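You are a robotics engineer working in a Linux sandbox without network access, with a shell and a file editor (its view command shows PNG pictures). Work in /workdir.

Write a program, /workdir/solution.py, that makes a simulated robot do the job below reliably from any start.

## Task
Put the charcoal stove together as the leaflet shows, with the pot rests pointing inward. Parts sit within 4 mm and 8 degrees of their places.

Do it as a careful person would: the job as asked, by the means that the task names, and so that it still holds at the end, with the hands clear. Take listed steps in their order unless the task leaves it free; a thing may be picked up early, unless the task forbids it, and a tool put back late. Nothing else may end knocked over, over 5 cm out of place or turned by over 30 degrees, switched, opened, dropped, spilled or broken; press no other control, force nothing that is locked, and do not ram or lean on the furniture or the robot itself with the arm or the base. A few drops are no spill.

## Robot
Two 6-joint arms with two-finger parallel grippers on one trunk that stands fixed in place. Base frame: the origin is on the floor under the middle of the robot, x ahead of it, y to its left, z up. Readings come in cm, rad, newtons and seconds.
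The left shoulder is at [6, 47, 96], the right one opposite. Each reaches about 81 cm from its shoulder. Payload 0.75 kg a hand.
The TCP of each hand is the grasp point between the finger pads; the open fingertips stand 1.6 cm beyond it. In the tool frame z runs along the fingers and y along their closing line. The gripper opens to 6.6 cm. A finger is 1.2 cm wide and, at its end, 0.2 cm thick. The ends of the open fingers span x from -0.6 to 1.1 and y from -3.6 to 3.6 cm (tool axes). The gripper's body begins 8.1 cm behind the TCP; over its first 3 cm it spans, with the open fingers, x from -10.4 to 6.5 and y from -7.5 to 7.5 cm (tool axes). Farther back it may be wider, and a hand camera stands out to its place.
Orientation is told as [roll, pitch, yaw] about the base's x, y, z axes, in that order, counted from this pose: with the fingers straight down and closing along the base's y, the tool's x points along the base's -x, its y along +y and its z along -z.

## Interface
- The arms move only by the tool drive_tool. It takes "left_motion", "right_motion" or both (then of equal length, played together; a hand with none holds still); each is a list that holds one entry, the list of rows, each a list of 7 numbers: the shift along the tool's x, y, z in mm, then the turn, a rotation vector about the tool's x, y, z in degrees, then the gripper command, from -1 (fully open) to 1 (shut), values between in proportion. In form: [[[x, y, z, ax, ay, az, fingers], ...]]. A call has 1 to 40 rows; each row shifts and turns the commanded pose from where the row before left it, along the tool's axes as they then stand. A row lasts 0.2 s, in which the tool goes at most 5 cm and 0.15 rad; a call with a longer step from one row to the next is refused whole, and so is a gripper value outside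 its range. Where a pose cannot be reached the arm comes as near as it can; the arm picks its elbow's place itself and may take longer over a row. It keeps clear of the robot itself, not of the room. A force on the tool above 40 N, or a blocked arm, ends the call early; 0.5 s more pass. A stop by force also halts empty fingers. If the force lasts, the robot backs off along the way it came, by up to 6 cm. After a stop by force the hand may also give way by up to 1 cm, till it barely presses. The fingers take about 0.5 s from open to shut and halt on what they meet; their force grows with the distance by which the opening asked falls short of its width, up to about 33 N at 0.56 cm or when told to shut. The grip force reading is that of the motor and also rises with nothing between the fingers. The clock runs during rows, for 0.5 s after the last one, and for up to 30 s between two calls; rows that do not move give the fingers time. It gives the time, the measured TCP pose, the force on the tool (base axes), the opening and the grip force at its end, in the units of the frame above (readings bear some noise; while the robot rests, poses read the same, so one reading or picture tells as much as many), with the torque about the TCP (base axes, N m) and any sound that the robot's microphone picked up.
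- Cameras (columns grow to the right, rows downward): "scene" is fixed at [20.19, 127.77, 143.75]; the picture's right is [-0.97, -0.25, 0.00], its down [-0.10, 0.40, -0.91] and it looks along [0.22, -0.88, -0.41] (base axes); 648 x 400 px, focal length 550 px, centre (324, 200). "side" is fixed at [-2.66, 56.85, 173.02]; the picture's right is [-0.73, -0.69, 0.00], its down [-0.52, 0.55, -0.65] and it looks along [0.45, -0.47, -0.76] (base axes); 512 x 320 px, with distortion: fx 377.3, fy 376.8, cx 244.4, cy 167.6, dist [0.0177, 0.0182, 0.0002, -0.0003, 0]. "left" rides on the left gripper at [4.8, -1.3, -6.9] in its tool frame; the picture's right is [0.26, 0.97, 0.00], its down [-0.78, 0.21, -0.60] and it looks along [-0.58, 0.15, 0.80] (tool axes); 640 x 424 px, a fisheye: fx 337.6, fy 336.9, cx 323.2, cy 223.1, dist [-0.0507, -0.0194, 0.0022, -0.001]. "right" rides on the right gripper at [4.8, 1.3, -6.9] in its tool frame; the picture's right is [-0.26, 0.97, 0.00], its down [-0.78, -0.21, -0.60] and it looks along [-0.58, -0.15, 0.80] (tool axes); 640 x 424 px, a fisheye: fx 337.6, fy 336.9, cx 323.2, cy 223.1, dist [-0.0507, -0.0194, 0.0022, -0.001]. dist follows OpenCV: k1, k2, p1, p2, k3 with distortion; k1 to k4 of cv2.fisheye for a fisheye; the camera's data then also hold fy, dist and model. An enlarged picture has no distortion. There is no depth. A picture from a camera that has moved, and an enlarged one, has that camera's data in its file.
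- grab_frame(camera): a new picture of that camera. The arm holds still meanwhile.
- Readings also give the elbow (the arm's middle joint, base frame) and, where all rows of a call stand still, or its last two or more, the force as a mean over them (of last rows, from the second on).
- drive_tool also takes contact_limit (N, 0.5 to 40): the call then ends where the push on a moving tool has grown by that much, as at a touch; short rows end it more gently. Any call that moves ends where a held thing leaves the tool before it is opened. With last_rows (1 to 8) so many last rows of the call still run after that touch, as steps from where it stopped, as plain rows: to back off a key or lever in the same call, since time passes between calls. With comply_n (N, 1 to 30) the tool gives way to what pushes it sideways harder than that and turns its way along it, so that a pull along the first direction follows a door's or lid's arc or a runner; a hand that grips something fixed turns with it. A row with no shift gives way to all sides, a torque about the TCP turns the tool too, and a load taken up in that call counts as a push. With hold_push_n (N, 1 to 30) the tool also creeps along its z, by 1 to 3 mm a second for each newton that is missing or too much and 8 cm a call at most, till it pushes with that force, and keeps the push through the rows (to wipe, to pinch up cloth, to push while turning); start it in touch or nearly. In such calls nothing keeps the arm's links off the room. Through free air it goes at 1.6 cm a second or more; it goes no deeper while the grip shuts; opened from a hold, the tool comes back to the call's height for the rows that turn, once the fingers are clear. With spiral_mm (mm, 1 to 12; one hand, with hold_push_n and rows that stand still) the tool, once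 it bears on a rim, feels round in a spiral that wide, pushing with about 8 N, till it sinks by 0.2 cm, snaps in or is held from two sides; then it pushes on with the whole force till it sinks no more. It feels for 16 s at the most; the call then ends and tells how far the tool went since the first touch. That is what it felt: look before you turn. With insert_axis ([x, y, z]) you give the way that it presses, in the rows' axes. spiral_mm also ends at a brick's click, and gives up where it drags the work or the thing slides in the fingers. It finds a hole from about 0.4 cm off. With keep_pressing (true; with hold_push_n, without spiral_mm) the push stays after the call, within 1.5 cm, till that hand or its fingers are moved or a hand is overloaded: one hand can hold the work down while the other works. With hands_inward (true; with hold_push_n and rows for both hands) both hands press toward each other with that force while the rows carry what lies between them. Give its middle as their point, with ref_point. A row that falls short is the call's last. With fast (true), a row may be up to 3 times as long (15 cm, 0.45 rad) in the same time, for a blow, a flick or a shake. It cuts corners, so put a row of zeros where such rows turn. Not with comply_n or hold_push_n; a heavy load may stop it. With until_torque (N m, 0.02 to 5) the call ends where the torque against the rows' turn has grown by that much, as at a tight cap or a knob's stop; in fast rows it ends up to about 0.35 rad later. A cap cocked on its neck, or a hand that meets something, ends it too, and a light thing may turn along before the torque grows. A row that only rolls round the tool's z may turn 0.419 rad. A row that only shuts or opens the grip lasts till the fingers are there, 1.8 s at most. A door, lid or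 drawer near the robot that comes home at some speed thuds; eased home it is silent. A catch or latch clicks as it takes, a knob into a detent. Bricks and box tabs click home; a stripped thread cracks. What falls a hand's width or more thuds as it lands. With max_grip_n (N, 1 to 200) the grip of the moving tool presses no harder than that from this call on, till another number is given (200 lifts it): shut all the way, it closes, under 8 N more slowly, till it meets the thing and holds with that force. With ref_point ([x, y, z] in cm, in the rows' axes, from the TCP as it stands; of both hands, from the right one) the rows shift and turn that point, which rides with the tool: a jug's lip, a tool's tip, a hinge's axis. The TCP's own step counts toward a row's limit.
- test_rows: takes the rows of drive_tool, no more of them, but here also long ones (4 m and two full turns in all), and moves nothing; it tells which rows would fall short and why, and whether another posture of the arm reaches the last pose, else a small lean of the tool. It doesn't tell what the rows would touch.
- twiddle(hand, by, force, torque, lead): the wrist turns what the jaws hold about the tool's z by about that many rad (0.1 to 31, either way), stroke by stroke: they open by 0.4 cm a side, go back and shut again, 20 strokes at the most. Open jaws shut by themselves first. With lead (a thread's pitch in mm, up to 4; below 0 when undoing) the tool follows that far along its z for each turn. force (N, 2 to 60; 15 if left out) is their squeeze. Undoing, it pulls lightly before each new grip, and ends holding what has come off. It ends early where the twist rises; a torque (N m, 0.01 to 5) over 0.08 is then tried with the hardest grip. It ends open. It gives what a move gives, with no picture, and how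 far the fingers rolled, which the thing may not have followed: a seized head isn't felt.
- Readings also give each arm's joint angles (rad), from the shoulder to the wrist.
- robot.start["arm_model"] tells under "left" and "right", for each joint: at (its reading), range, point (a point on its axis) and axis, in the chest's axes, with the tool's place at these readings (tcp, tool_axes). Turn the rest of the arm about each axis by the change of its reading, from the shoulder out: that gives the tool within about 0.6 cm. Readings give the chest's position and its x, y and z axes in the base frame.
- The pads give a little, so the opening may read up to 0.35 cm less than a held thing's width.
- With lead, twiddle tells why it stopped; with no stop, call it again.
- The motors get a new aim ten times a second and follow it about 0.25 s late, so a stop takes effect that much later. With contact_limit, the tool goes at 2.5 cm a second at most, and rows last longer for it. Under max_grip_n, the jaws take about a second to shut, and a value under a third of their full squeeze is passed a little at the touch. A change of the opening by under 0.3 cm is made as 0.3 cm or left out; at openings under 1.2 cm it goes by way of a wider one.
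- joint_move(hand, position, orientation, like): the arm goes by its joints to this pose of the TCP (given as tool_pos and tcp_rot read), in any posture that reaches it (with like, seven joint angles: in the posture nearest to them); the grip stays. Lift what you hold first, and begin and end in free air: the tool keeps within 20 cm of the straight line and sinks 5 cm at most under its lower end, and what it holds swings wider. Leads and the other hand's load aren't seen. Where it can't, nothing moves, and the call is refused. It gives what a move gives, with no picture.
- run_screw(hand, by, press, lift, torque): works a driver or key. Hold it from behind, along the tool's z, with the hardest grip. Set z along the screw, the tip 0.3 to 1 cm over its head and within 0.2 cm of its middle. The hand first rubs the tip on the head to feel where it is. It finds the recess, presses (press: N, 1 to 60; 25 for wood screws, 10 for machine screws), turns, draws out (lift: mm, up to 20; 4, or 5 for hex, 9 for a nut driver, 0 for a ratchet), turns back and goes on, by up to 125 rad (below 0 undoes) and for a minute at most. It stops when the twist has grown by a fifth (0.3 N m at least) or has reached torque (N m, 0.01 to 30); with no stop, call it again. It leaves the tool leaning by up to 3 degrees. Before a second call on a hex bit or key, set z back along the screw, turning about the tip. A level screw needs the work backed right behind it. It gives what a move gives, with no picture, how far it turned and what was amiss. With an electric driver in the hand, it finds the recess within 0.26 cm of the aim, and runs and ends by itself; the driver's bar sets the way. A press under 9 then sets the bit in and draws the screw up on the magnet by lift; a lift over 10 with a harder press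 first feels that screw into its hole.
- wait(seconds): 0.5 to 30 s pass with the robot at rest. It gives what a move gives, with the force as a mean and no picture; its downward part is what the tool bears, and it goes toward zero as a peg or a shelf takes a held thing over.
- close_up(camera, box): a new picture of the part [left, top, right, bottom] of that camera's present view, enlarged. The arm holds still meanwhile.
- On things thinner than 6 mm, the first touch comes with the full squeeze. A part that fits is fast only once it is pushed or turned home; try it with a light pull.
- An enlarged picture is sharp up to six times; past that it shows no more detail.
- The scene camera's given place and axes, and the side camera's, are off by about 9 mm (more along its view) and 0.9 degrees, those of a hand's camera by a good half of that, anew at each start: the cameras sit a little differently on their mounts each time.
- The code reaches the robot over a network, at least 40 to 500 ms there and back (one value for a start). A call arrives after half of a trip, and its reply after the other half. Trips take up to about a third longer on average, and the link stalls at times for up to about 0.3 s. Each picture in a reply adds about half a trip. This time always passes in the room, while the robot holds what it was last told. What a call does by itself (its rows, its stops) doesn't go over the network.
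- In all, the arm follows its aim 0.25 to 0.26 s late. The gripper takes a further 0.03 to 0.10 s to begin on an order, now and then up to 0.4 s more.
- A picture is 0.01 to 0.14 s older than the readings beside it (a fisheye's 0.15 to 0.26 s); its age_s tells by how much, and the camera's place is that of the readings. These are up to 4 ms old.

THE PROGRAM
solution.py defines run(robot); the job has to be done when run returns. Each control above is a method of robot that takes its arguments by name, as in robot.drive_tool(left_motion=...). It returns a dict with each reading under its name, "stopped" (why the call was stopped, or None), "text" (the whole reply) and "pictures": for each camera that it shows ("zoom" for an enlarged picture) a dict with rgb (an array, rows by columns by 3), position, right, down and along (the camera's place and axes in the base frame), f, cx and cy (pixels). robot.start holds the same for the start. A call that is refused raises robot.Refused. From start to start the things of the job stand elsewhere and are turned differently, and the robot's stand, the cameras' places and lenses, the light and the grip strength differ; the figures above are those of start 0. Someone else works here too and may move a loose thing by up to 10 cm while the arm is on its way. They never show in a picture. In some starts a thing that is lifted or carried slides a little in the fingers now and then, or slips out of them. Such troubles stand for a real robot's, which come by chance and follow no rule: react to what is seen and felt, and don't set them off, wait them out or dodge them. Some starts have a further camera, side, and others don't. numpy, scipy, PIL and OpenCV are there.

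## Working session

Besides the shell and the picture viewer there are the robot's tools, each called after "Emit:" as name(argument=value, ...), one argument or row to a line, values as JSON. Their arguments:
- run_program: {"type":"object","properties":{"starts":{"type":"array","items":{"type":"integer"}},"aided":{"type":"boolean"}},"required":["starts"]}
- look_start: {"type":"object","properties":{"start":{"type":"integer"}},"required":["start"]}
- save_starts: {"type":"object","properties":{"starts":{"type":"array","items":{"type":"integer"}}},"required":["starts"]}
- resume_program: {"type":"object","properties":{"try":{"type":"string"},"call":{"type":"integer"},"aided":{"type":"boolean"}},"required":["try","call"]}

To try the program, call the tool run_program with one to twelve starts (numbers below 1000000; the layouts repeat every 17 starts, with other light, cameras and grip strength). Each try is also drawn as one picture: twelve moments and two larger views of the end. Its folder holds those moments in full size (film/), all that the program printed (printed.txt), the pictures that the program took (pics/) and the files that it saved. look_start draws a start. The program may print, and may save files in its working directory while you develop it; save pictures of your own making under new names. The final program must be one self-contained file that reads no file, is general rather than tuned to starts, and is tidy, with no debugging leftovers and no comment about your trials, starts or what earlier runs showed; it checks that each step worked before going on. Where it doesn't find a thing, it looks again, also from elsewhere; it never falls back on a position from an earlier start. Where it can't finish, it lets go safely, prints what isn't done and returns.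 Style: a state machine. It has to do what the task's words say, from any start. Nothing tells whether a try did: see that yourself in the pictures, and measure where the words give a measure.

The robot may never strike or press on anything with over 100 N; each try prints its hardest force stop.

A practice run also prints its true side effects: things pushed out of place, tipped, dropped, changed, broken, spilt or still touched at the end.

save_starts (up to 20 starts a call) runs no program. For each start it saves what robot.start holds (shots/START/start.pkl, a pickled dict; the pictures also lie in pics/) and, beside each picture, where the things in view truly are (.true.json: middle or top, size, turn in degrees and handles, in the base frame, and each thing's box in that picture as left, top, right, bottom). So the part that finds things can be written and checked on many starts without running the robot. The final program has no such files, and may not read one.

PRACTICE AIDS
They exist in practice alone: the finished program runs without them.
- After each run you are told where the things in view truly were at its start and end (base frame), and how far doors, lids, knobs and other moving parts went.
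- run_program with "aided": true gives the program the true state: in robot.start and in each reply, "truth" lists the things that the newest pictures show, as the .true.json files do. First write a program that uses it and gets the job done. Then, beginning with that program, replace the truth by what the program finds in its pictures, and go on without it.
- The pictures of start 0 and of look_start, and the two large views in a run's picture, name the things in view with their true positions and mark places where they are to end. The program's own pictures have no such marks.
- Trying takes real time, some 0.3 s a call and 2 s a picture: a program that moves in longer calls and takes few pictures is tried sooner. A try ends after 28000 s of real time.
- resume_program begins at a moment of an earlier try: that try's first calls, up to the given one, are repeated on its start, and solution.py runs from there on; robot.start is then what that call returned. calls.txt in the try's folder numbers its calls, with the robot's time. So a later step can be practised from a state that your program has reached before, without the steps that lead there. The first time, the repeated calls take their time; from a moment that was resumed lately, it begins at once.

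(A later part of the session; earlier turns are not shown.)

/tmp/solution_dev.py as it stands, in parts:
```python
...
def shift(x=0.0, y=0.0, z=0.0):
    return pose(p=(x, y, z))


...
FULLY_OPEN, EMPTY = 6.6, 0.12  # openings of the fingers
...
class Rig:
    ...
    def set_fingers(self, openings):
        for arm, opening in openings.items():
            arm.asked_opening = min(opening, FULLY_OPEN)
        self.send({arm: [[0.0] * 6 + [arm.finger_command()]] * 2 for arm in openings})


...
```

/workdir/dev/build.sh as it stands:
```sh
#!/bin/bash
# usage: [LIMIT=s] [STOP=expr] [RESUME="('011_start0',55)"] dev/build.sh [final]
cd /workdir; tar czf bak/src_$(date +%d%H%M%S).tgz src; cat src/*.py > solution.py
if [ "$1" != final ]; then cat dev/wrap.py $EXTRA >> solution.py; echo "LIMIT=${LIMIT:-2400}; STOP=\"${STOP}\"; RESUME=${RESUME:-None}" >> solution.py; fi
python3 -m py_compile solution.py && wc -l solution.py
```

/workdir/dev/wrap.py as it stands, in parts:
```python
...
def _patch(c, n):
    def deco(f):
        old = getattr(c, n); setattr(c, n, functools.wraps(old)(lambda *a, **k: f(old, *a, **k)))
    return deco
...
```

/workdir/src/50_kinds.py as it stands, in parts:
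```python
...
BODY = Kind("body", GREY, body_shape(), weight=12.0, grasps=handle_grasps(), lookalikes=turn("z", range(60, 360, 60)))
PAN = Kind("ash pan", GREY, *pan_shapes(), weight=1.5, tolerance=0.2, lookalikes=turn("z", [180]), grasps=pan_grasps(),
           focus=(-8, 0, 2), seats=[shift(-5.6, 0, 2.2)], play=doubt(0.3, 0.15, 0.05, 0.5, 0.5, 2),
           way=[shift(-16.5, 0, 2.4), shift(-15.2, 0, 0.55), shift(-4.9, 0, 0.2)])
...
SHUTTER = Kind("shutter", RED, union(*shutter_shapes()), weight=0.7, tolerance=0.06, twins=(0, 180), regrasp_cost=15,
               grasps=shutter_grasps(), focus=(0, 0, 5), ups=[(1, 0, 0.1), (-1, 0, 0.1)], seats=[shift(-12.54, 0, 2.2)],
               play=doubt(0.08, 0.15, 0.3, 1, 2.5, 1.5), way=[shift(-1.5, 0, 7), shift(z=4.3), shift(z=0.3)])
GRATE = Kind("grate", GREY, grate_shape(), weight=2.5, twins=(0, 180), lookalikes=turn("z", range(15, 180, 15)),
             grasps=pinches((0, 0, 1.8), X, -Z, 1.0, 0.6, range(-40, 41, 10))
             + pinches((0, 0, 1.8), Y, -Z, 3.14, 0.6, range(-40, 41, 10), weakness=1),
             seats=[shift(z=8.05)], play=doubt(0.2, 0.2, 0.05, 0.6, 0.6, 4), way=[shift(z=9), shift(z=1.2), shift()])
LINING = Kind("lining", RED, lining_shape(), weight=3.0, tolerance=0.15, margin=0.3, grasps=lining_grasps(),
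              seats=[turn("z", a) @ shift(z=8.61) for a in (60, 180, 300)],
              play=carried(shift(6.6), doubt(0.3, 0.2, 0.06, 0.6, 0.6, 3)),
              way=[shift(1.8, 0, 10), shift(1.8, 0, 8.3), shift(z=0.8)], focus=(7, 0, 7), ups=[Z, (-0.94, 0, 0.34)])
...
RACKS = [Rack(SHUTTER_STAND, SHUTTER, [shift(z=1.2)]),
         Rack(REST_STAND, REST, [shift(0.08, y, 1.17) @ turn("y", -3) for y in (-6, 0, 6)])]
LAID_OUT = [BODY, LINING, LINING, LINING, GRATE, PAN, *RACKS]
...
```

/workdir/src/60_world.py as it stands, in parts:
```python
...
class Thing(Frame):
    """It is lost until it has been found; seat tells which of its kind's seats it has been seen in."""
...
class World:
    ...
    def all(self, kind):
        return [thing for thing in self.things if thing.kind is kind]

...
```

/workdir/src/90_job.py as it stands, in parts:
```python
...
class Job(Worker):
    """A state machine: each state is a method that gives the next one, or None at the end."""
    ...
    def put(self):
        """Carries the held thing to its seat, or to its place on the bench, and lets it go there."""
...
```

```bash
cd /workdir && cat src/70_plan.py src/40_arm.py
```

```text
# ---------------------------------------------------------------- planning

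STAND_OFF = shift(z=-5.5)  # where the open hand waits before a grasp and after it
LIFT = shift(z=4)
LEAST_PLAY = 1.1  # how much wider than a thing the fingers open at least


def ball_middles(poses, balls):
    return balls[..., :3] @ poses[..., :3, :3].swapaxes(-1, -2) + poses[..., None, :3, 3]


def gaps(poses, balls, obstacles, headroom=None):
    """How far each ball is from the nearest obstacle at each of the poses; an obstacle is a kind and its pose."""
    middles = ball_middles(poses, balls)
    room = headroom(middles) if headroom else np.full(middles.shape[:-1], 99.0)
    for kind, T in obstacles:
        near = norm(middles - apply(T, kind.middle), axis=-1) < kind.radius + balls[..., 3] + 3
        room[near] = np.minimum(room[near], kind.distance(apply(inv(T), middles[near])))
    return room - balls[..., 3]


def crowding(tools, balls, obstacles, headroom=None):
    room = (gaps(tools, balls, obstacles, headroom) / (0.6 + 0.5 * np.minimum(balls[..., 3], 2))).min(-1)
    return np.where(room > 0.05, 8 * np.maximum(1 - room, 0) ** 2, np.inf)


def open_balls(widths, play=LEAST_PLAY):
    return np.array([hand_balls(round(width + play, 1)) for width in widths])


def tools_along(ways, grasps):
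    """For each way of a thing and each grasp, the tool's poses on it, and last the one where it stands off."""
    tools = ways[:, None] @ grasps[:, None]
    return np.concatenate([tools, tools[:, :, -1:] @ STAND_OFF], axis=2)


def slant_cost(tools):
    return 0.8 * np.arccos(-tools[..., -1, 2, 2].clip(-1, 1)) ** 2


def reach_cost(hand, tools):
    q = hand.joints(tools)
    return np.where(np.ptp(q, axis=-2).max(-1) < 1.5, strain(q).max(-1), np.inf) + slant_cost(tools)


def placed(things):
    return [(thing.kind, thing.pose) for thing in things]


def footprint(obstacles):
    return np.concatenate([np.zeros((0, 3))] + [apply(T, kind.points) for kind, T in obstacles])[:, :2]


@functools.cache
def leanings(*tilts):
    """Turns of the tool with the fingers tilted by so much from straight down."""
    return np.array([turn("z", azimuth) @ turn("y", 180 - tilt) @ turn("z", azimuth + roll) for tilt in tilts
                     for azimuth in range(0, 360 if tilt else 1, 45) for roll in range(0, 360, 30)])


def way_down(T):
    return np.stack([LIFT @ T, T], axis=-3)


def by_way_of(start, stops, place_costs, weakness, end, most):
    """The cost of getting a thing to its end by each first place, hand and grasp; and the cheapest chain's places.

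    start, stops and end hold the cost of each hand and grasp there. No place counts as farther from the end than most.
    """
    onward, next_place, layers = end, np.full(end.shape, -1), []
    for _ in range(4):
        leaving = (stops + weakness + onward).reshape(len(stops), -1)
        layers.append(next_place.ravel()[leaving.argmin(1)])
        via = stops + (np.minimum(leaving.min(1), most) + place_costs)[:, None, None]
        next_place, onward = np.where(via.min(0) < end, via.argmin(0), -1), np.minimum(via.min(0), end)
    chain = [(start + via).min((1, 2)).argmin()]
    while layers[-1][chain[-1]] >= 0:
        chain.append(layers.pop()[chain[-1]])
    return start + via, chain


def repeat_cost(grasps, tried):
    return sum(2 * (norm(grasps - grasp, axis=(1, 2)) < 0.1) for grasp in tried)


@dataclasses.dataclass
class Plan:
    """Which hand takes a thing how, and by which way, given in the frame base, it puts it down."""
    cost: float
    thing: Thing
    hand: Hand
    grasp: np.ndarray
    width: float
    base: Frame
    way: np.ndarray


class Planner:
    def __init__(self, world):
        self.world = world

    def effort(self, hand, ways, grasps, widths, obstacles):
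        """The cost of leading a thing along each way by each grasp."""
        tools = tools_along(ways, grasps)
        cost = reach_cost(hand, tools)
        way, grasp = np.nonzero(np.isfinite(cost))
        cost[way, grasp] += crowding(tools[way, grasp], open_balls(widths)[grasp, None], obstacles,
                                     self.world.headroom).max(-1)
        return cost

    def pick_costs(self, thing):
        """The cost of taking a thing up with each hand and grasp."""
        kind, way = thing.kind, np.array([[self.way_out(thing), thing.pose]])
        obstacles = placed(self.world.known(thing))
        shutting = crowding(thing.pose @ kind.grasps, open_balls(kind.widths, 0), obstacles)
        return kind.weakness + shutting + [self.effort(hand, way, kind.grasps, kind.widths, obstacles)[0]
                                           for hand in self.world.hands]

    def bench_places(self, thing, keep_clear):
        """Free places on the bench for a thing, its lie at each, and a cost that falls with the room around it."""
        kind, world = thing.kind, self.world
        random = np.random.default_rng(0)
        lies = random.integers(len(kind.lies), size=(2, 3000)).min(0)
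        poses = turn("z", random.uniform(0, 360, 3000)) @ kind.lies[lies]
        poses[:, :3, 3] += apply(world.bench.pose, random.choice(world.on_bench, 3000))
        points = ball_middles(poses, kind.points[::4])[..., :2]
        room = np.min([KDTree(taken).query(points, distance_upper_bound=8)[0].min(1) + spare for taken, spare in
                       ((footprint(placed(world.known(thing)) + keep_clear), 0), (world.off_bench[:, :2], 1.5))], 0)
        costs = np.where(room > 3.2, 2 * np.maximum(1 - room / 8, 0) + 2 * (lies > 0), np.inf)
        costs += 0.04 * norm(points.mean(1) - thing.middle[:2], axis=1)
        some = np.r_[0, np.nonzero(np.isfinite(costs))[0][:800]]
        return poses[some], lies[some], costs[some]

    def next_carry(self, things, keep_clear, station, avoid):
        """Shares the free seats out among things of a kind, and gives the easiest carry that this asks for."""
        seats = self.world.free_seats(things[0].kind)
        plans = [[self.plan(thing, seat, keep_clear, station, avoid) for seat in seats] for thing in things]
        shares = [[some[k] for some, k in zip(plans, order)] for order in itertools.permutations(range(len(seats)))]
        best = min(shares, key=lambda share: sum(plan.cost if plan else 100 for plan in share))
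        return min(filter(None, best), key=lambda plan: plan.cost, default=None)

    def plan(self, thing, seat, keep_clear, station, avoid):
        """The cheapest next carry that brings a thing toward a seat.

        It is set down on the bench where one grasp doesn't serve at both ends, or where the body has yet to be
        brought to a station.
        """
        kind, world, hands = thing.kind, self.world, self.world.hands
        obstacles, holder = placed(world.known(thing)), thing.parent if thing.parent in hands else None
        grasps, widths, costs, blindness = kind.grasps, kind.widths, kind.weakness, kind.blindness
        if holder:
            blindness = np.r_[blindness, blindness[norm(inv(grasps) - thing.local, axis=(1, 2)).argmin()]]
            grasps, widths = np.r_[grasps, [inv(thing.local)]], np.r_[widths, holder.arm.opening]
            costs = np.r_[costs, np.inf]
            start = np.full((2, len(grasps)), np.inf)
            start[hands.index(holder), -1] = 0
        else:
            start = self.pick_costs(thing) + repeat_cost(grasps, avoid)

        def efforts(ways, obstacles):
            return np.stack([self.effort(hand, ways, grasps, widths, obstacles) for hand in hands], axis=1)

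        park, ways = station is not None, kind.seats[seat] @ kind.way @ kind.twins[:, None]
        ends = efforts(station @ ways, [(BODY, station)]) if park else efforts(world.body.pose @ ways, obstacles)
        ends += blindness
        totals = start + ends + (np.inf if park else 0)
        if totals.min() > start.min() + ends.min() + kind.regrasp_cost or np.isinf(totals.min()):
            places, lies, place_costs = self.bench_places(thing, keep_clear)
            low = crowding(kind.lies[:, None] @ grasps, open_balls(widths), [], lambda points: points[..., 2])
            stops = np.stack([low[lies]] * 2, axis=1)
            for k, (place, stop) in itertools.product(range(2), zip(places, stops)):
                some = np.isfinite(stop[k])
                stop[k, some] += reach_cost(hands[k], tools_along(way_down(place[None]), grasps[some]))[0]
            unchecked, place_costs = np.ones(len(places), bool), place_costs + kind.regrasp_cost
            for _ in range(len(places) + 1):
                vias, used = by_way_of(start, stops, place_costs, costs, ends.min(0), 30 if park else np.inf)
                used = [place for place in used if unchecked[place]]
                if not used:
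                    break
                stops[used], unchecked[used] = efforts(way_down(places[used]), obstacles), False
            totals = np.r_[totals, vias]
        if np.isinf(totals.min()):
            return None
        end, hand, grasp = np.unravel_index(totals.argmin(), totals.shape)
        base, way = ((world.body, ways[end]) if end < len(ways)
                     else (world.bench, way_down(inv(world.bench.pose) @ places[end - len(ways)])))
        return Plan(totals.min(), thing, hands[hand], grasps[grasp], widths[grasp], base, way)

    def shove(self, thing):
        """A plan for the fingertips to push a thing toward open bench, where it can be grasped."""
        world, plans, balls = self.world, [], hand_balls(LEAST_PLAY)
        obstacles, points = placed(world.known(thing)), apply(thing.pose, thing.kind.points)
        top = points[points[:, 2] > points[:, 2].max() - 0.5].mean(0) - 0.5 * Z
        taken, bench = KDTree(footprint(obstacles)), KDTree(world.on_bench[:, :2])
        for push, back in itertools.product(turn("z", np.arange(0, 360, 20))[:, :3, 0], (2.2, 4)):
            moves = np.array([shift(*length * push) for length in (back + 6, 5, 2, 0)])
            room = gaps(moves, np.pad(points, ((0, 0), (0, 1))), obstacles).min(1)
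            if room.min() < min(room[-1] - 0.2, 0.5) or room[:-1].min() < 0.2:
                continue
            end = (top + 6 * push)[:2]
            tools = shift(*top - back * push) @ leanings(0, 20, 40, 55) @ shift(-0.35, 0, -1.6)
            drawback = (np.maximum(*(crowding(T, balls, placed([thing])) for T in (tools, tools @ STAND_OFF)))
                        + 1.5 * (bench.query(end)[0] - min(taken.query(end)[0], 10)))
            for hand in world.hands:
                cost = drawback + self.effort(hand, moves[None], tools, np.zeros(len(tools)), obstacles)[0]
                plans.append(Plan(cost.min(), thing, hand, inv(thing.pose) @ tools[cost.argmin()], 0, world.bench,
                                  inv(world.bench.pose) @ moves[:1] @ thing.pose))
        return min((plan for plan in plans if np.isfinite(plan.cost)), key=lambda plan: plan.cost, default=None)

    def way_out(self, thing):
        """The pose at which a thing is free of what it lies on or in."""
        kind, body = thing.kind, self.world.body.pose
        for seat in kind.seats:
            entry, end = (apply(body @ T, kind.middle) for T in (seat @ kind.way[-2], seat))
            along = unit(entry - end)
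            depth = (entry - thing.middle) @ along
            if 0.3 < depth < norm(entry - end) + 2 and norm(entry - thing.middle - depth * along) < 3:
                return shift(*(depth + 0.8) * along + 0.3 * Z) @ thing.pose
        return LIFT @ thing.pose

    def route(self, hand, goal):
        """Postures by which a hand, with what it holds, gets to a goal clear of everything."""
        arm, held = hand.arm, self.world.held(hand)
        balls, found = hand_balls(round(arm.opening, 1)), []
        if held:
            balls = np.r_[balls, np.pad(apply(held.local, held.kind.points[::3]), ((0, 0), (0, 1)))]
        heights = [hand.tool(q)[2, 3] for q in (arm.q, goal)]
        for level in (None, *(max(heights) + np.array([0, 3, 6, 10, 14, 18, 23]))):
            vias = [] if level is None else [arm.raised(q, level - z) for q, z in zip((arm.q, goal), heights)]
            corners = np.array([arm.q, *vias, goal])
            tools = hand.tool(resample(corners, np.linspace(0, 1, len(corners)), np.linspace(0, 1, 30 * len(corners))))
            room = gaps(tools, balls, placed(self.world.known(held)), self.world.headroom)
            middles = ball_middles(tools, balls)
            wanted = np.minimum(3, np.min([room[k] + 0.3 * norm(middles - middles[k], axis=-1) for k in (0, -1)], 0))
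            lack = (1 - (room + 0.3) / (np.maximum(wanted, 0) + 0.3)).clip(0)[room < wanted - 0.05].max(initial=0)
            found.append((row_times(tools, 20).sum() + 150 * lack ** 2, lack, corners[1:]))
        _, lack, corners = min(found, key=first)
        if lack > 0.8:
            raise Trouble("no free way for the %s hand" % hand.name)
        return corners

    def viewpoint(self, hands, point, distance, but, avoid=()):
        """A hand and a posture in which its camera has a good sight of a point, away from some places of it."""
        world, found = self.world, []
        for hand in hands:
            eye, other = hand.camera.local[:3, 3], world.other(hand)
            sight = distance * unit(np.array([-0.36, -0.07 * hand.arm.sign, 1]))
            tools = shift(*point) @ leanings(0, 20, 40) @ shift(*-eye - sight)
            q = hand.joints(tools)
            eyes = tools[:, :3, :3] @ eye + tools[:, :3, 3]
            room = gaps(tools, hand_balls(FULLY_OPEN), placed(world.known()), world.headroom).min(1)
            apart = norm(arm_points(hand, q)[:, :, None] - arm_points(other, other.arm.q), axis=-1).min((1, 2))
            cost = (strain(q) + 0.5 * abs(q - hand.arm.q).max(1) + 12 * (unit(eyes - point)[:, 2] - 0.88) ** 2
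                    + np.where((room > 4) & (apart > 19), 0, np.inf)
                    + sum(5 * np.maximum(1 - norm(eyes - place, axis=1) / 15, 0) for place in avoid))
            for k in np.argsort(cost)[:25]:
                back = inv(tools[k] @ hand.camera.local)
                screens = apply(back @ hand.camera.pose, world.screens(hand, *but))
                unseen = hidden(apply(back, point + 3 * np.array([X, Y, -X, -Y, 0 * Z])), screens).mean()
                found.append((cost[k] + 6 * unseen, hand, q[k]))
        cost, hand, q = min(found, key=first)
        if np.isinf(cost):
            raise OutOfSight("no place to look from")
        return hand, q


def arm_points(hand, q):
    """Points along the forearm and the hand."""
    elbow, wrist, tip = (hand.arm.frames(q)[k][..., :3, 3] for k in (2, 3, 6))
    return np.stack([elbow, (elbow + wrist) / 2, wrist, (wrist + tip) / 2, tip], axis=-2)


# ---------------------------------------------------------------- arms

UPPER_ARM, FOREARM, HAND, ELBOW_OFFSET = 30.594, 30.0, 19.98, 0.1974
JOINT_RANGE = np.array([[-3.054, -1.815, 0.035, -3.054, -1.833, -3.054], [3.054, 1.222, 3.107, 3.054, 2.199, 3.054]])
JOINT_STIFFNESS = np.array([4300.0, 26500, 22700, 7800, 3700, 1040])  # N cm a radian
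JOINT_PLAY = np.array([0.006, 0.011, 0.008, 0.003, 0.003, 0.006])
FULLY_OPEN, EMPTY = 6.6, 0.12  # openings of the fingers


class Trouble(Exception):
    """A step didn't go as planned."""


class OutOfSight(Trouble):
    """No hand has a place to look from."""


class Missing(Trouble):
    def __init__(self, thing):
        super().__init__("the %s isn't where it was" % thing.kind.name)
        self.thing = thing


class Arm:
    """One arm's kinematics, and how far its joints trail their command."""

    def __init__(self, name, reply):
        self.name, self.sign = name, 1 if name == "right" else -1
        self.shoulder = np.array([6.0, -47 * self.sign, 96])
        self.read(reply)
        self.command, self.asked_opening = self.read_pose, FULLY_OPEN
        self.lag = np.c_[np.zeros(6), JOINT_PLAY]
        self.lag_doubt = np.tile(np.diag([0.02, 0.003]) ** 2, (6, 1, 1))
        self.heading, self.load, self.travel = np.zeros(6), 0.0, 0.0

    def read(self, reply):
        R = Rotation.from_euler("xyz", reply[self.name + "_tcp_rot"]).as_matrix()
        self.read_pose = pose(R * (-1, 1, -1), reply[self.name + "_tool_pos"])
        self.q = np.delete(reply[self.name + "_joint angles"], 2)
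        miss = self.read_pose - self.tool(self.q)
        J = self.jacobian(self.q)[:3]
        self.q += np.linalg.solve(J.T @ J + 10 * np.eye(6), J.T @ miss[:3, 3])
        self.opening = reply[self.name + "_grip_width"]

    def frames(self, q):
        """The frames after each joint, and last the tool's."""
        q = np.asarray(q) * (self.sign, 1, 1, self.sign, 1, self.sign) + (0, ELBOW_OFFSET, -ELBOW_OFFSET, 0, 0, 0)
        T, frames = shift(*self.shoulder), []
        for k, (axis, length) in enumerate(zip("zyyzyz", (0, 0, UPPER_ARM, FOREARM, 0, 0))):
            T = T @ shift(z=length) @ turn(axis, np.degrees(q[..., k]))
            frames.append(T)
        return frames + [T @ shift(z=HAND)]

    def tool(self, q):
        return self.frames(q)[-1]

    def jacobian(self, q):
        """The shift and turn of the TCP, in base axes, for a turn of each joint."""
        frames = np.array(self.frames(q))
        axes = frames[range(6), :3, [2, 1, 1, 2, 1, 2]] * np.array([self.sign, 1, 1, self.sign, 1, self.sign])[:, None]
        return np.c_[np.cross(axes, frames[6, :3, 3] - frames[:6, :3, 3]), axes].T

    def weight_torque(self, q):
        """The joints' torque under a newton's weight at the TCP."""
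        frames = self.frames(q)
        levers = [np.cross(frames[6][..., :3, 3] - frames[k][..., :3, 3], frames[k][..., :3, axis])[..., 2]
                  for k, axis in enumerate((2, 1, 1, 2, 1, 2))]
        return np.stack(levers, axis=-1) * (self.sign, 1, 1, self.sign, 1, self.sign)

    def joints(self, T):
        """The joint angles for tool poses."""
        x, y, z = np.moveaxis(T[..., :3, :3], -1, 0)
        wrist = T[..., :3, 3] - HAND * z - self.shoulder
        stretch = (dot(wrist, wrist) - UPPER_ARM ** 2 - FOREARM ** 2) / (2 * UPPER_ARM * FOREARM)
        elbow = np.arccos(np.clip(stretch, -1, 1))
        lift = (np.arctan2(norm(wrist[..., :2], axis=-1), wrist[..., 2])
                - np.arctan2(FOREARM * np.sin(elbow), UPPER_ARM + FOREARM * np.cos(elbow)))
        out, slant = unit(wrist * (1, 1, 0)), (lift + elbow)[..., None]
        along, under = out * np.sin(slant) + Z * np.cos(slant), out * np.cos(slant) - Z * np.sin(slant)
        return np.stack([self.sign * np.arctan2(out[..., 1], out[..., 0]), lift - ELBOW_OFFSET, elbow + ELBOW_OFFSET,
                         self.sign * np.arctan2(dot(np.cross(Z, out), z), dot(under, z)),
                         np.arccos(np.clip(dot(along, z), -1, 1)),
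                         self.sign * np.arctan2(dot(along, y), -dot(along, x))], axis=-1)

    def raised(self, q, height):
        """The posture with the tool that much higher, drawn toward the shoulder as far as the reach asks."""
        T = shift(z=height) @ self.tool(q)
        wrist = T[:3, 3] - HAND * T[:3, 2] - self.shoulder
        excess = norm(wrist[:2]) - np.sqrt(max(59 ** 2 - wrist[2] ** 2, 100))
        return within_range(self.joints(shift(*-max(excess, 0) * unit(wrist[:2])) @ T))

    def rows(self, path):
        """Rows that lead each joint along a path, ahead of it by as much as it trails."""
        rows, self.heading = [], np.zeros(6)
        sags = self.lag[:, 0] - self.load * self.weight_torque(path) / JOINT_STIFFNESS
        for q, ahead, sag in zip(path, np.r_[path[1:], path[-1:]], sags):
            self.heading = np.clip(self.heading + (ahead - q) / 0.0015, -1, 1)
            target = self.tool(q + sag + self.heading * self.lag[:, 1])
            step = to_step(inv(self.command) @ target)
            step /= max(1.0, norm(step[:3]) / 4.8, norm(step[3:]) / 0.145)
            rows.append([*(10 * step[:3]).tolist(), *np.degrees(step[3:]).tolist(), self.finger_command()])
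            self.command = self.command @ to_pose(step)
        return rows

    def finger_command(self):
        return float(1 - 2 * self.asked_opening / FULLY_OPEN)

    def learn(self, target):
        """Corrects each joint's sag and play by how far it has come to rest off its target."""
        h = np.c_[np.ones(6), self.heading]
        spread = dot(self.lag_doubt, h[:, None])
        gain = spread / (dot(spread, h) + 0.0015 ** 2 / (0.02 + self.heading ** 2))[:, None]
        self.lag += gain * np.clip(target - self.q, -0.03, 0.03)[:, None]
        self.lag = np.clip(self.lag, (-0.05, 0), (0.05, 0.025))
        self.lag_doubt -= gain[:, :, None] * spread[:, None]


def within_range(q):
    return np.clip(q, JOINT_RANGE[0] + (0.05, 0.07, 0.38, 0.05, 0.05, 0.05), JOINT_RANGE[1] - 0.05)


def strain(q):
    """How awkward postures are; infinite where they are out of reach or too near a limit."""
    room = np.minimum(q - JOINT_RANGE[0], JOINT_RANGE[1] - q).min(-1)
    elbow, wrist = q[..., 2] - ELBOW_OFFSET, q[..., 4]
    cost = (8 * np.maximum(0.7 - elbow, 0) + 8 * np.maximum(0.45 - wrist, 0) + 4 * np.maximum(0.25 - room, 0)
            + 0.15 * q[..., 3] ** 2)
    return np.where((room > 0.08) & (elbow > 0.3) & (wrist > 0.15) & (abs(q[..., 3]) < 2.2), cost, np.inf)


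class Rig:
    """Drives both arms."""

    def __init__(self, robot):
        self.robot = robot
        self.arms = [Arm(name, robot.start) for name in ("right", "left")]

    def send(self, rows):
        reply = self.robot.drive_tool(**{arm.name + "_motion": [some] for arm, some in rows.items()})
        for arm in self.arms:
            arm.read(reply)
        fault = reply["stopped"] or next((key for key in reply if "as far as" in key), None)
        if fault:
            for arm in rows:
                self.rebase(arm)
            raise Trouble(fault)

    def rebase(self, arm):
        """Makes the command known again after a call that was cut short."""
        arm.command = arm.read_pose
        target = arm.tool(arm.q + arm.lag[:, 0] - arm.load * arm.weight_torque(arm.q) / JOINT_STIFFNESS)
        orientation = Rotation.from_matrix(target[:3, :3] * (-1, 1, -1)).as_euler("xyz")
        try:
            reply = self.robot.joint_move(hand=arm.name, position=target[:3, 3].tolist(),
                                          orientation=orientation.tolist(), like=np.insert(arm.q, 2, 0).tolist())
        except self.robot.Refused:
            return
        arm.read(reply)
        arm.command = arm.read_pose if reply["stopped"] else target

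    def move(self, routes, speed=20.0, free=True):
        """Takes each arm through its postures, at some cm a second; free says that it ends in free air."""
        corners = {arm: np.vstack([arm.q, route]) for arm, route in routes.items()}
        count = max(map(len, corners.values()))
        fine = np.linspace(0, count - 1, 20 * (count - 1) + 1)
        paths = {arm: resample(q, np.linspace(0, count - 1, len(q)), fine) for arm, q in corners.items()}
        times = np.r_[0, np.cumsum(np.max([row_times(arm.tool(q), speed) for arm, q in paths.items()], axis=0))]
        beats = np.convolve(np.ones(int(times[-1]) + 1), np.ones(3 if times[-1] > 2 and speed > 8 else 1))
        moments = np.r_[0, np.cumsum(beats) / beats.sum(), 1] * times[-1]
        rows = {arm: arm.rows(resample(q, times, moments)) for arm, q in paths.items()}
        for arm, q in paths.items():
            way = norm(np.diff(q, axis=0), axis=1).sum()
            arm.travel += way
            arm.lag_doubt += np.diag([0.001 ** 2 + (0.015 * way) ** 2, 0.0005 ** 2 + (0.001 * way) ** 2])
        for start in range(0, len(moments), 40):
            self.send({arm: some[start:start + 40] for arm, some in rows.items()})
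        if free:
            for arm, q in paths.items():
                arm.learn(q[-1])

    def set_fingers(self, openings):
        for arm, opening in openings.items():
            arm.asked_opening = min(opening, FULLY_OPEN)
        self.send({arm: [[0.0] * 6 + [arm.finger_command()]] * 2 for arm in openings})


def resample(path, times, moments):
    return np.stack([np.interp(moments, times, column) for column in path.T], axis=1)


def row_times(poses, speed):
    """How many rows each step between these poses takes."""
    steps = np.diff(poses, axis=0)
    turns = norm(steps[:, :3, :3], axis=(1, 2)) / np.sqrt(2)
    return np.maximum(norm(steps[:, :3, 3], axis=1) / min(0.2 * speed, 3.0), turns / 0.105) + 1e-9
```

```bash
cd /workdir && cat dev/wrap.py dev/d_hunt.py dev/lib.py dev/ed.py dev/show.py dev/x_drop.py; cat runs/049_start109/printed.txt | head -40; sed -n 165,200p runs/049_start109/calls.txt
```

```text
# ================= dev wrapper
import os, time, pickle, threading, traceback
cv2.setNumThreads(1)
np.set_printoptions(precision=2, suppress=True, linewidth=200)
class Spy:
    def __init__(s, r, n=0): s.r, s.start, s.Refused, s.n, s.t, s.truth, s.last = r, r.start, r.Refused, n, 0, [], {}
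    def __getattr__(s, name):
        def call(**k):
            rep = getattr(s.r, name)(**k); s.n += 1; s.t = rep.get('time', s.t)
            if name == 'grab_frame': s.truth = rep.pop('truth', []); s.pic = rep['pictures'][k['camera']]
            else: s.last = rep
            if rep['stopped'] or 'as far as' in rep['text']:
                a = k.get('hand') or ('left' if 'left_motion' in k else 'right')
                LOG('!!', name, a, rep.get(a + '_tool_pos'), rep.get(a + '_joint angles'), rep['stopped'], [v for key, v in rep.items() if 'as far' in key])
            for key in rep:
                if 'sound' in key or 'heard' in key: LOG('!! sound', rep[key])
            return rep
        return call
_log = open('log.txt', 'w'); _rec = open('views.pkl', 'wb'); _mov = open('moves.pkl', 'wb'); _t0 = time.time()
def LOG(*a): print('%d %.0fs' % (SPY.n, SPY.t), *a, file=_log, flush=True)
def _st(T): s = to_step(T); return '[%.2f %.2f %.2f|%.1f %.1f %.1f]' % (*s[:3], *np.degrees(s[3:]))
def _mid(th, T): return _st(shift(*-th.kind.middle) @ T @ shift(*th.kind.middle))
def _patch(c, n):
    def deco(f):
        old = getattr(c, n); setattr(c, n, functools.wraps(old)(lambda *a, **k: f(old, *a, **k)))
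    return deco
_merits = []; _best = best_match
def best_match(*a): m = _best(*a); _merits.append(m.worth); return m
_off = off_course
def off_course(*a): r = _off(*a); LOG('   off beside %.2f short %.2f' % r); return r
def _snap(W, h, tag): pickle.dump((SPY.n, tag, h.name, h.arm.opening, h.camera.local, h.pose, [(x.kind.name, isinstance(x.kind, Rack), x.seen_from(h.camera)[0]) for x in W.known()]), _rec); _rec.flush()
@_patch(World, 'view')
def _(old, W, h):
    v = old(W, h); pickle.dump((SPY.n, 'pic', {**SPY.pic, 'rgb': cv2.imencode('.jpg', v.rgb, [cv2.IMWRITE_JPEG_QUALITY, 96, cv2.IMWRITE_JPEG_SAMPLING_FACTOR, cv2.IMWRITE_JPEG_SAMPLING_FACTOR_444])[1]}, h.wood, SPY.truth), _rec); _snap(W, h, 'before'); return v
@_patch(World, 'measure')
def _(old, W, h, v, x, *a):
    _merits.clear(); A = x.seen_from(h.camera)[0]; r = old(W, h, v, x, *a); _snap(W, h, 'after')
    if r is not None or x.kind is BODY or x.parent is h: LOG('   see', h.name[0], x.kind.name, r, np.array(_merits), _mid(x, inv(A) @ x.seen_from(h.camera)[0]), 'grip' + _st(shift(-.35, 0, -1) @ x.local @ JOB.plan.grasp @ shift(.35, 0, 1)) if x.parent is h else '')
    return r
@_patch(World, 'find')
def _(old, W, h, v, x, *a):
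    r = old(W, h, v, x, *a)
    if r[0] > .4: LOG('   find', h.name[0], x.kind.name, '%.2f' % r[0], apply(r[2], x.kind.middle), round(yaw_of(r[2])), round(tilt_of(r[2])))
    return r
@_patch(Hunt, 'finds')
def _(old, H):
    r = old(H); LOG('HUNT', H.kind.name, H.point.round(), H.reach, *['%.1f%s@%s/%.0f' % (w, M.round(2), apply(T, H.kind.middle).round(1), tilt_of(T)) for w, M, T in r[:2]]); return r
@_patch(World, 'calibrate')
def _(old, W, h): _merits.clear(); old(W, h); LOG('CALIB', h.name, h.calibrated, np.array(_merits))
@_patch(World, 'settle')
def _(old, W, h, *a): old(W, h, *a); _snap(W, h, 'after')
@_patch(Rig, 'move')
def _(old, R, routes, *a, **k):
    pre = {arm: (arm.q.copy(), arm.lag.copy()) for arm in routes}; old(R, routes, *a, **k)
    for arm, q in routes.items(): pickle.dump((SPY.n, arm.name, *pre[arm], np.atleast_2d(q)[-1], arm.joints(arm.command), arm.q, arm.heading, arm.load, a, SPY.last[arm.name + '_ft_force'], SPY.last[arm.name + '_ft_torque']), _mov); _mov.flush()
    for arm, q in routes.items(): LOG('  move', arm.name[0], arm.read_pose[:3, 3].round(1), 'err', (arm.read_pose - arm.tool(np.atleast_2d(q)[-1]))[:3, 3], 'F', np.round(SPY.last[arm.name + '_ft_force']))
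@_patch(Rig, 'set_fingers')
def _(old, R, o, *a): old(R, o, *a); LOG('  fingers', [(a.name[0], round(float(v), 2), a.opening, SPY.last[a.name + '_gripper_force']) for a, v in o.items()])
def _state(old, J):
    W = J.world; p = J.plan
    J.rig.robot = W.robot = J.mishaps = None
    class P(pickle.Pickler):
        def persistent_id(s, o):
            if isinstance(o, Kind): return 'LAID_OUT[%d]' % LAID_OUT.index(o) if isinstance(o, Rack) else [n for n, k in globals().items() if k is o][0]
            if isinstance(o, type) and globals().get(o.__name__) is o: return o.__name__
            if isinstance(o, Exception): return 'None'
    with open('state_%d.pkl' % SPY.n, 'ab') as f: P(f).dump((old.__name__, J.__dict__))
    J.rig.robot = W.robot = SPY; J.mishaps = Trouble, SPY.Refused
    LOG('STATE', old.__name__, '(%.0f real %.0f cpu)' % (time.time() - _t0, time.process_time()), *((p.thing.kind.name, p.hand.name, 'to', 'body' if p.base is W.body else 'BENCH', apply(p.way[-1], p.thing.kind.middle).round(), 'cost %.1f' % p.cost, 'at', p.thing.middle.round(1), 'tilt %.0f' % (180 - tilt_of(p.thing.pose @ p.grasp)), p.grasp[:3, 3].round(1)) if old.__name__ == 'pick' else ()))
    if STOP and eval(STOP, globals(), dict(state=old.__name__, J=J, W=W, p=p)): return None
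    dd = [x for x in W.things if x.doubtful or old.__name__ == 'review']
    try: r = old(J)
    except J.mishaps as e: LOG('TROUBLE', e); raise
    if old.__name__ in ('check', 'review'):
        for x in dd:
            if x.parent is W.body: LOG(old.__name__.upper(), x.kind.name, x.seat, _mid(x, inv(nearest_seat(x)[1]) @ x.local))
    if old.__name__ in ('survey', 'move_body'): LOG('WORLD %.2f' % W.bench.pose[2, 3], *['%s(%.1f %.1f %.0f)' % (x.kind.name[:5], *x.middle[:2], yaw_of(x.pose)) for x in W.known()])
    return r
for _n in 'survey choose shove pick put slide_pan centre_lining check move_body review recover'.split(): _patch(Job, _n)(_state)
def run(robot):
    global SPY, JOB
    dog = threading.Timer(LIMIT, lambda: (print('WATCHDOG', flush=True), os._exit(3))); dog.daemon = True; dog.start()
    SPY = Spy(robot, RESUME[1] if RESUME else 0); JOB = Job(SPY)
    if RESUME:
        class U(pickle.Unpickler):
            def persistent_load(s, i): return eval(i)
        name, d = U(open('/workdir/runs/%s/state_%d.pkl' % RESUME, 'rb')).load()
        JOB.__dict__.update(d); JOB.rig.robot = JOB.world.robot = SPY; JOB.mishaps = Trouble, SPY.Refused; Job.survey = getattr(Job, name)
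    try: JOB.run()
    except Exception: traceback.print_exc(-4); LOG('CRASH', traceback.format_exc())
    LOG('END (%.0f real %.0f cpu)' % (time.time() - _t0, time.process_time())); dog.cancel()
@_patch(Worker, 'insert')
def _(old, J, h, x, base, way, *a): r = old(J, h, x, base, way, *a); LOG('INSERT', x.kind.name, a, r); return r
from h_lib import *
D=pickle.load(open('drops.pkl','rb'))+pickle.load(open('hunts.pkl','rb'));ims=[]
for i in map(int,sys.argv[2:]):
    d=D[i]
    if not d['truth']: continue
    x=NS(kind=kind_of(d['name']));t0=time.time();S=[]
    for rec in d['recs'][:2]: W,h=fake(d.get('bench'),rec);S.append(Sight(W,h,view_of(rec),x))
    c=np.array(d['truth']['centre']);H=Hunt(W,x,S,apply(d['T'],x.kind.middle) if 'T' in d else c+(-4,3,0),18);F=H.finds();w,M,T=F[0]
    err=lambda T:min(norm(apply(T,x.kind.middle)-t['centre']) for t in d.get('all',[d['truth']]))
    print(i,d['name'],'err %.1f'%err(T),'tilt %.0f/%s'%(tilt_of(T),d['truth']['tilt']),'w %.1f'%w,M,*['(%.1f e%.0f)'%(w,err(T)) for w,M,T in F[1:3]],'%.0fs'%(time.time()-t0),flush=True)
    ims.append(tile(H,T,M.argmax(),str(i)))
mont(ims,6,'/workdir/pics/%s.png'%sys.argv[1])
"""loads src/*.py for offline use"""
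import sys,pickle,glob,json,time,os
for _f in sorted(glob.glob('/workdir/src/*.py')): exec(compile(open(_f).read(),_f,'exec'))
sys.path.insert(0,'/workdir/dev')
from mont import mont
np.set_printoptions(precision=2,suppress=True,linewidth=200)
NONE=np.zeros((0,3,3))
def bright(v,sc=1): return cv2.resize((255*(v.rgb/255)**.65).astype(np.uint8),None,fx=sc,fy=sc,interpolation=cv2.INTER_CUBIC)
def draw(im,v,sh,T,screens=NONE,col=(0,255,0)):
    sc=im.shape[0]/v.rgb.shape[0]
    for u,w in np.rint((Trace(v,sh,T,screens,3000).pixels+.5)*sc-.5).astype(int):
        if 0<=w<im.shape[0] and 0<=u<im.shape[1]: im[w,u]=col
    return im
def truth(s):
    out={}
    for f in glob.glob(f'/workdir/shots/{s}/pics/*.true.json'):
        for t in json.load(open(f))['things']: out[tuple(t['centre'])]=t
    return list(out.values())
def unpack(p):
    return {**p,'rgb':cv2.imdecode(p['rgb'],1)} if p['rgb'].ndim<3 else p
def records(run):
    out={}
    with open(f'/workdir/runs/{run}/views.pkl','rb') as f:
        for _ in range(100000):
            try: r=pickle.load(f)
            except Exception: break
            out.setdefault(r[0],{})[r[1]]=r[2:]
    return out
def kind_of(name,rack=False): return [k for k in [*LAID_OUT,*LEAFLET,SHUTTER_STAND,REST_STAND] if k.name==name and isinstance(k,Rack)==rack][0]
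def view_of(rec):
    v=View(unpack(rec['pic'][0]),rec['pic'][1]);h,op,cam=rec['before'][:3]
    v.cover(apply(inv(cam),fingers_shape(round(op,1)).triangles),4);return v
def load_state(run,n):
    class U(pickle.Unpickler):
        def persistent_load(s,i): return eval(i)
    name,d=U(open(f'/workdir/runs/{run}/state_{n}.pkl','rb')).load();J=Job.__new__(Job);J.__dict__.update(d);return name,J
def moves(run):
    out=[]
    with open(f'/workdir/runs/{run}/moves.pkl','rb') as f:
        for _ in range(100000):
            try: out.append(pickle.load(f))
            except Exception: break
    return out
_st0=pickle.load(open('/workdir/shots/0/start.pkl','rb'));ARMS={n:Arm(n,_st0) for n in('right','left')}
def sub(f,a,b):
    import glob
    f=(glob.glob('/workdir/src/%s*'%f) or [f])[0];s=open(f).read(); assert s.count(a)==1,(f,a[:60],s.count(a)); open(f,'w').write(s.replace(a,b))
"""show.py run cols scale n[:x0,y0,x1,y1][b|c|r] ...   (b: before, c: colours, r: raw)"""
from lib import *
import re
run,cols,sc=sys.argv[1],int(sys.argv[2]),float(sys.argv[3]);R=records(run);ims=[]
for a in sys.argv[4:]:
    if '_' in a: R=records(a);continue
    n,crop,mode=re.match(r'(\d+)(?::([\d,]+))?(\w*)',a).groups();n=max(k for k in R if k<=int(n) and 'pic' in R[k]);rec=R[n];v=view_of(rec)
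    h,op,cam,T,things=rec['before' if mode=='b' or 'after' not in rec else 'after'];im=bright(v,sc)
    if mode=='c': im=cv2.resize(np.array([[200,180,120],[90,90,255],[255,0,0]],np.uint8)[v.colours]*~v.covered[...,None],None,fx=sc,fy=sc)
    elif mode!='r':
        tri=[apply(T,kind_of(k,r).shape.triangles) for k,r,T in things]
        for i,(k,r,T) in enumerate(things): draw(im,v,kind_of(k,r).shape,T,np.concatenate([NONE]+tri[:i]+tri[i+1:]),(0,255,0) if k=='body' else (0,255,255))
    if crop: x0,y0,x1,y1=(int(int(c)*sc) for c in crop.split(','));im=im[y0:y1,x0:x1].copy()
    cv2.putText(im,f'{n} {h[0]}',(4,16),0,.55,(255,255,0),1);ims.append(im)
mont(ims,cols,'/workdir/pics/a.png')

def _drops(J):
    W = J.world; rnd = np.random.default_rng(int(W.body.pose[0, 3] * 100))
    for x in W.all(SHUTTER) + W.all(REST) + W.all(GRATE) + W.all(LINING)[:2]:
        try:
            c = J.planner.pick_costs(x)
            if np.isinf(c.min()): continue
            i, k = divmod(c.argmin(), c.shape[1]); h = W.hands[i]
            J.plan = Plan(0, x, h, x.kind.grasps[k], x.kind.widths[k], W.bench, way_down(x.local))
            J.pick()
            f = rnd.choice([0.0, .15, .3, .5, .7, .9]) + rnd.uniform(0, .1)
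            d = apply(W.body.pose @ x.kind.seats[-1] @ x.kind.way[0], x.kind.middle) - x.middle
            J.travel(h, h.joints(shift(*d * (f, f, min(1, 2 * f))) @ h.pose))
            J.rig.set_fingers({h.arm: h.arm.opening + 0.8}); h.arm.load = 0.
            x.hand_to(W.bench); x.lost = True; eyes = []; p = np.r_[x.middle[:2], 77.]
            LOG('DROP', x.kind.name, '%.2f' % f, x.middle); pickle.dump((SPY.n, 'drop', x.kind.name, x.pose, W.bench.pose), _rec)
            for _ in range(3):
                h = J.aim(p, 28, avoid=eyes); eyes.append(h.camera.pose[:3, 3]); W.look(h, W.known())
        except J.mishaps as e: LOG('TROUBLE', e); J.trouble = e; J.recover()
Job.choose = _drops
Trouble: stopped in row 9 (left hand): the held thing left the tool; the commanded pose is now the measured one
Trouble: stopped in row 15 (left hand): the held thing left the tool; the commanded pose is now the measured one
Trouble: the grip has missed
Trouble: the grip has missed
Trouble: the grip has missed
Trouble: the grip has missed
Trouble: the grip has missed
Trouble: the grip has missed
Trouble: the grip has missed
Trouble: the grip has missed
Trouble: the grip has missed
Trouble: the grip has missed
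Trouble: the grip has missed
Trouble: the grip has missed
Trouble: the grip has missed
Trouble: the grip has missed
Trouble: the grip has missed
Trouble: the grip has missed
Trouble: the grip has missed
Trouble: the grip has missed
Trouble: the grip has missed
Trouble: the grip has missed
Trouble: the grip has missed
Trouble: the grip has missed
Not fitted: grate, lining, lining, lining, pot rest, pot rest, pot rest
165 284.8 s drive_tool
166 285.0 s grab_frame
167 286.9 s drive_tool
168 287.1 s grab_frame
169 288.7 s drive_tool
170 288.9 s grab_frame
171 290.3 s drive_tool
172 292.2 s drive_tool
173 292.4 s grab_frame
174 296.8 s drive_tool
175 297.7 s joint_move
176 299.0 s drive_tool
177 301.1 s drive_tool
178 303.8 s drive_tool
179 305.3 s drive_tool
180 305.5 s grab_frame
181 311.7 s drive_tool
182 311.9 s grab_frame
183 321.4 s drive_tool
184 321.6 s grab_frame
185 326.3 s drive_tool
186 326.5 s grab_frame
187 340.0 s drive_tool
188 349.0 s drive_tool
189 350.7 s drive_tool
190 350.9 s grab_frame
191 352.8 s drive_tool
192 353.0 s grab_frame
193 354.5 s drive_tool
194 354.7 s grab_frame
195 356.4 s drive_tool
196 356.7 s grab_frame
197 358.2 s drive_tool
198 359.5 s drive_tool
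199 361.6 s drive_tool
200 364.3 s drive_tool
```

```bash
cd /workdir && cat > dev/x_capsized.py <<'E'
RACKS[:] = RACKS[1:]; LAID_OUT[:] = [BODY, LINING, LINING, LINING, GRATE, *RACKS]; Job.STRICT_SURVEYS = 0
@_patch(World, 'find')
def _(old, W, h, v, x, *a): return (0.0, None, None) if x.kind is GRATE and W.on_bench is None else old(W, h, v, x, *a)
@_patch(Worker, 'search')
def _(old, J, x): return False if x.kind is GRATE and J.world.on_bench is None else old(J, x)
@_patch(Job, 'survey')
def _(old, J):
    J.rig.set_fingers({a: FULLY_OPEN for a in J.rig.arms}); r = old(J); W = J.world
    for k in (PAN, SHUTTER):
        x = Thing(k, W.body); x.put(W.body, k.seats[0], k.play); x.lost, x.seat = False, 0; W.things.append(x)
    W.all(GRATE)[0].local = shift(42, 10, 0)
    return r
E
cat dev/h_lib.py; STOP="state=='pick'" EXTRA=dev/x_capsized.py dev/build.sh
```

```text
from lib import *
from types import SimpleNamespace as NS
cv2.setNumThreads(1)
NM={'ash pan':'ash pan','shutter':'air shutter','grate':'cast grate','lining':'clay lining','pot rest':'pot rest'}
def fake(bench,rec):
    h,op,cam,T,things=rec.get('after',rec['before']);C=T@cam;W=World.__new__(World)
    W.things=[NS(kind=kind_of(k,r),pose=C@P,lost=False,parent=None,middle=apply(C@P,kind_of(k,r).middle),i=i) for i,(k,r,P) in enumerate(things)]
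    W.bench=NS(pose=shift(z=W.things[0].pose[2,3]) if bench is None else bench)
    W.known=lambda *but:[t for t in W.things if not any(t is b for b in but)]
    return W,NS(camera=NS(pose=C))
def missing(rec):
    n=[k for k,r,P in rec['before'][4]]
    return next((k for k in LEAFLET if n.count(k.name)<len(k.seats)),None)
def hunts(run):
    R=records(run);out=[];last=None
    for n in sorted(k for k in R if k>33 and 'pic' in R[k]):
        k=missing(R[n])
        if k and k is not last: out.append(dict(run=run,name=k.name,ns=[],recs=[]))
        if k and len(out[-1]['ns'])<10: out[-1]['ns'].append(n);out[-1]['recs'].append(R[n])
        last=k
    for d in out:
        W,h=fake(None,d['recs'][0]);c=[t for r in d['recs'] for t in r['pic'][2] if t['name']==NM[d['name']] and all(norm(x.middle-t['centre'])>1.5 for x in W.things if x.kind.name==d['name'])]
        d['truth']=c[0] if c else None
    return out
def setup(d,ks):
    x=NS(kind=kind_of(d['name']));S=[]
    for k in ks: W,h=fake(None,d['recs'][k]);S.append(Sight(W,h,view_of(d['recs'][k]),x))
    return Hunt(W,x,S)
def tile(H,T,k,txt,z=None):
    s=H.sights[k];v=s.view;im=draw(bright(v,2),v,H.kind.shape,s.back@T,s.screens);p=apply(s.back@T,H.kind.middle);u=2*v.project(p);z=int(2300*H.kind.radius/norm(p))
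    g=cv2.dilate((im==(0,255,0)).all(2).astype(np.uint8),np.ones((2,2)));im[g>0]=(0,255,0)
    im=cv2.resize(cv2.getRectSubPix(im,(z,z),tuple(map(float,np.clip(u,0,2*v.size)))),(200,200),interpolation=cv2.INTER_AREA);cv2.putText(im,txt,(3,15),0,.55,(255,255,0),2);return im
2593 solution.py
```

Emit:
resume_program(
  try="049_start109",
  call=175,
  aided=true,
)

```text
start 109: the program ran to its end; ended at 400 s after 39 calls; force stops 0; side effects: none; picture: runs/051_start109/film.png
truly, at the start (base frame, cm): ash pan middle [33.5, -21.0, 75.2], turned -79.0 degrees; air shutter middle [37.0, -35.0, 78.9], turned -90.0 degrees; cast grate middle [32.8, 7.2, 75.2], turned -97.0 degrees; clay lining middle [52.4, 21.3, 77.8], turned -103.0 degrees; clay lining middle [49.9, 46.1, 77.8], turned 138.0 degrees; clay lining middle [31.0, 26.1, 77.8], turned -4.0 degrees; pot rest middle [53.4, -24.0, 78.5], turned 0.0 degrees; pot rest middle [53.4, -30.0, 78.5], turned 0.0 degrees; pot rest middle [53.4, -36.0, 78.5], turned 0.0 degrees; stove body middle [53.5, 0.0, 81.3], turned -90.0 degrees
truly, at the end (base frame, cm): 
Not fitted: grate, lining, lining, lining, pot rest, pot rest, pot rest
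```

```bash
cd /workdir && grep -E "HUNT|STATE|WORLD|TROUBLE|CRASH" runs/051_start109/log.txt; dev/py show.py 051_start109 2 1 33 36 39
```

```text
1 299s STATE survey (1 real 1 cpu)
29 353s WORLD 74.23 body(54.2 0.5 0) linin(31.2 26.1 -3) linin(49.6 46.8 139) linin(52.5 21.7 -101) pot r(56.6 -29.6 1) pot r(54.0 -35.6 1) pot r(54.0 -29.6 1) pot r(53.9 -23.6 1)
29 353s STATE check (47 real 11 cpu)
34 367s HUNT grate [42. 10. 77.] 18 4.9[0.73 0.76]@[41.7 13.7 77.1]/1
38 380s HUNT grate [42. 14. 77.] 6 4.8[0.73 0.76 0.73 0.78]@[41.7 13.6 77. ]/0
38 380s STATE choose (81 real 31 cpu)
38 380s STATE pick (83 real 33 cpu) grate left to BENCH [61. 38.  1.] cost 9.0 at [41.7 13.6 77. ] tilt 10 [0.  0.5 2.7]
```

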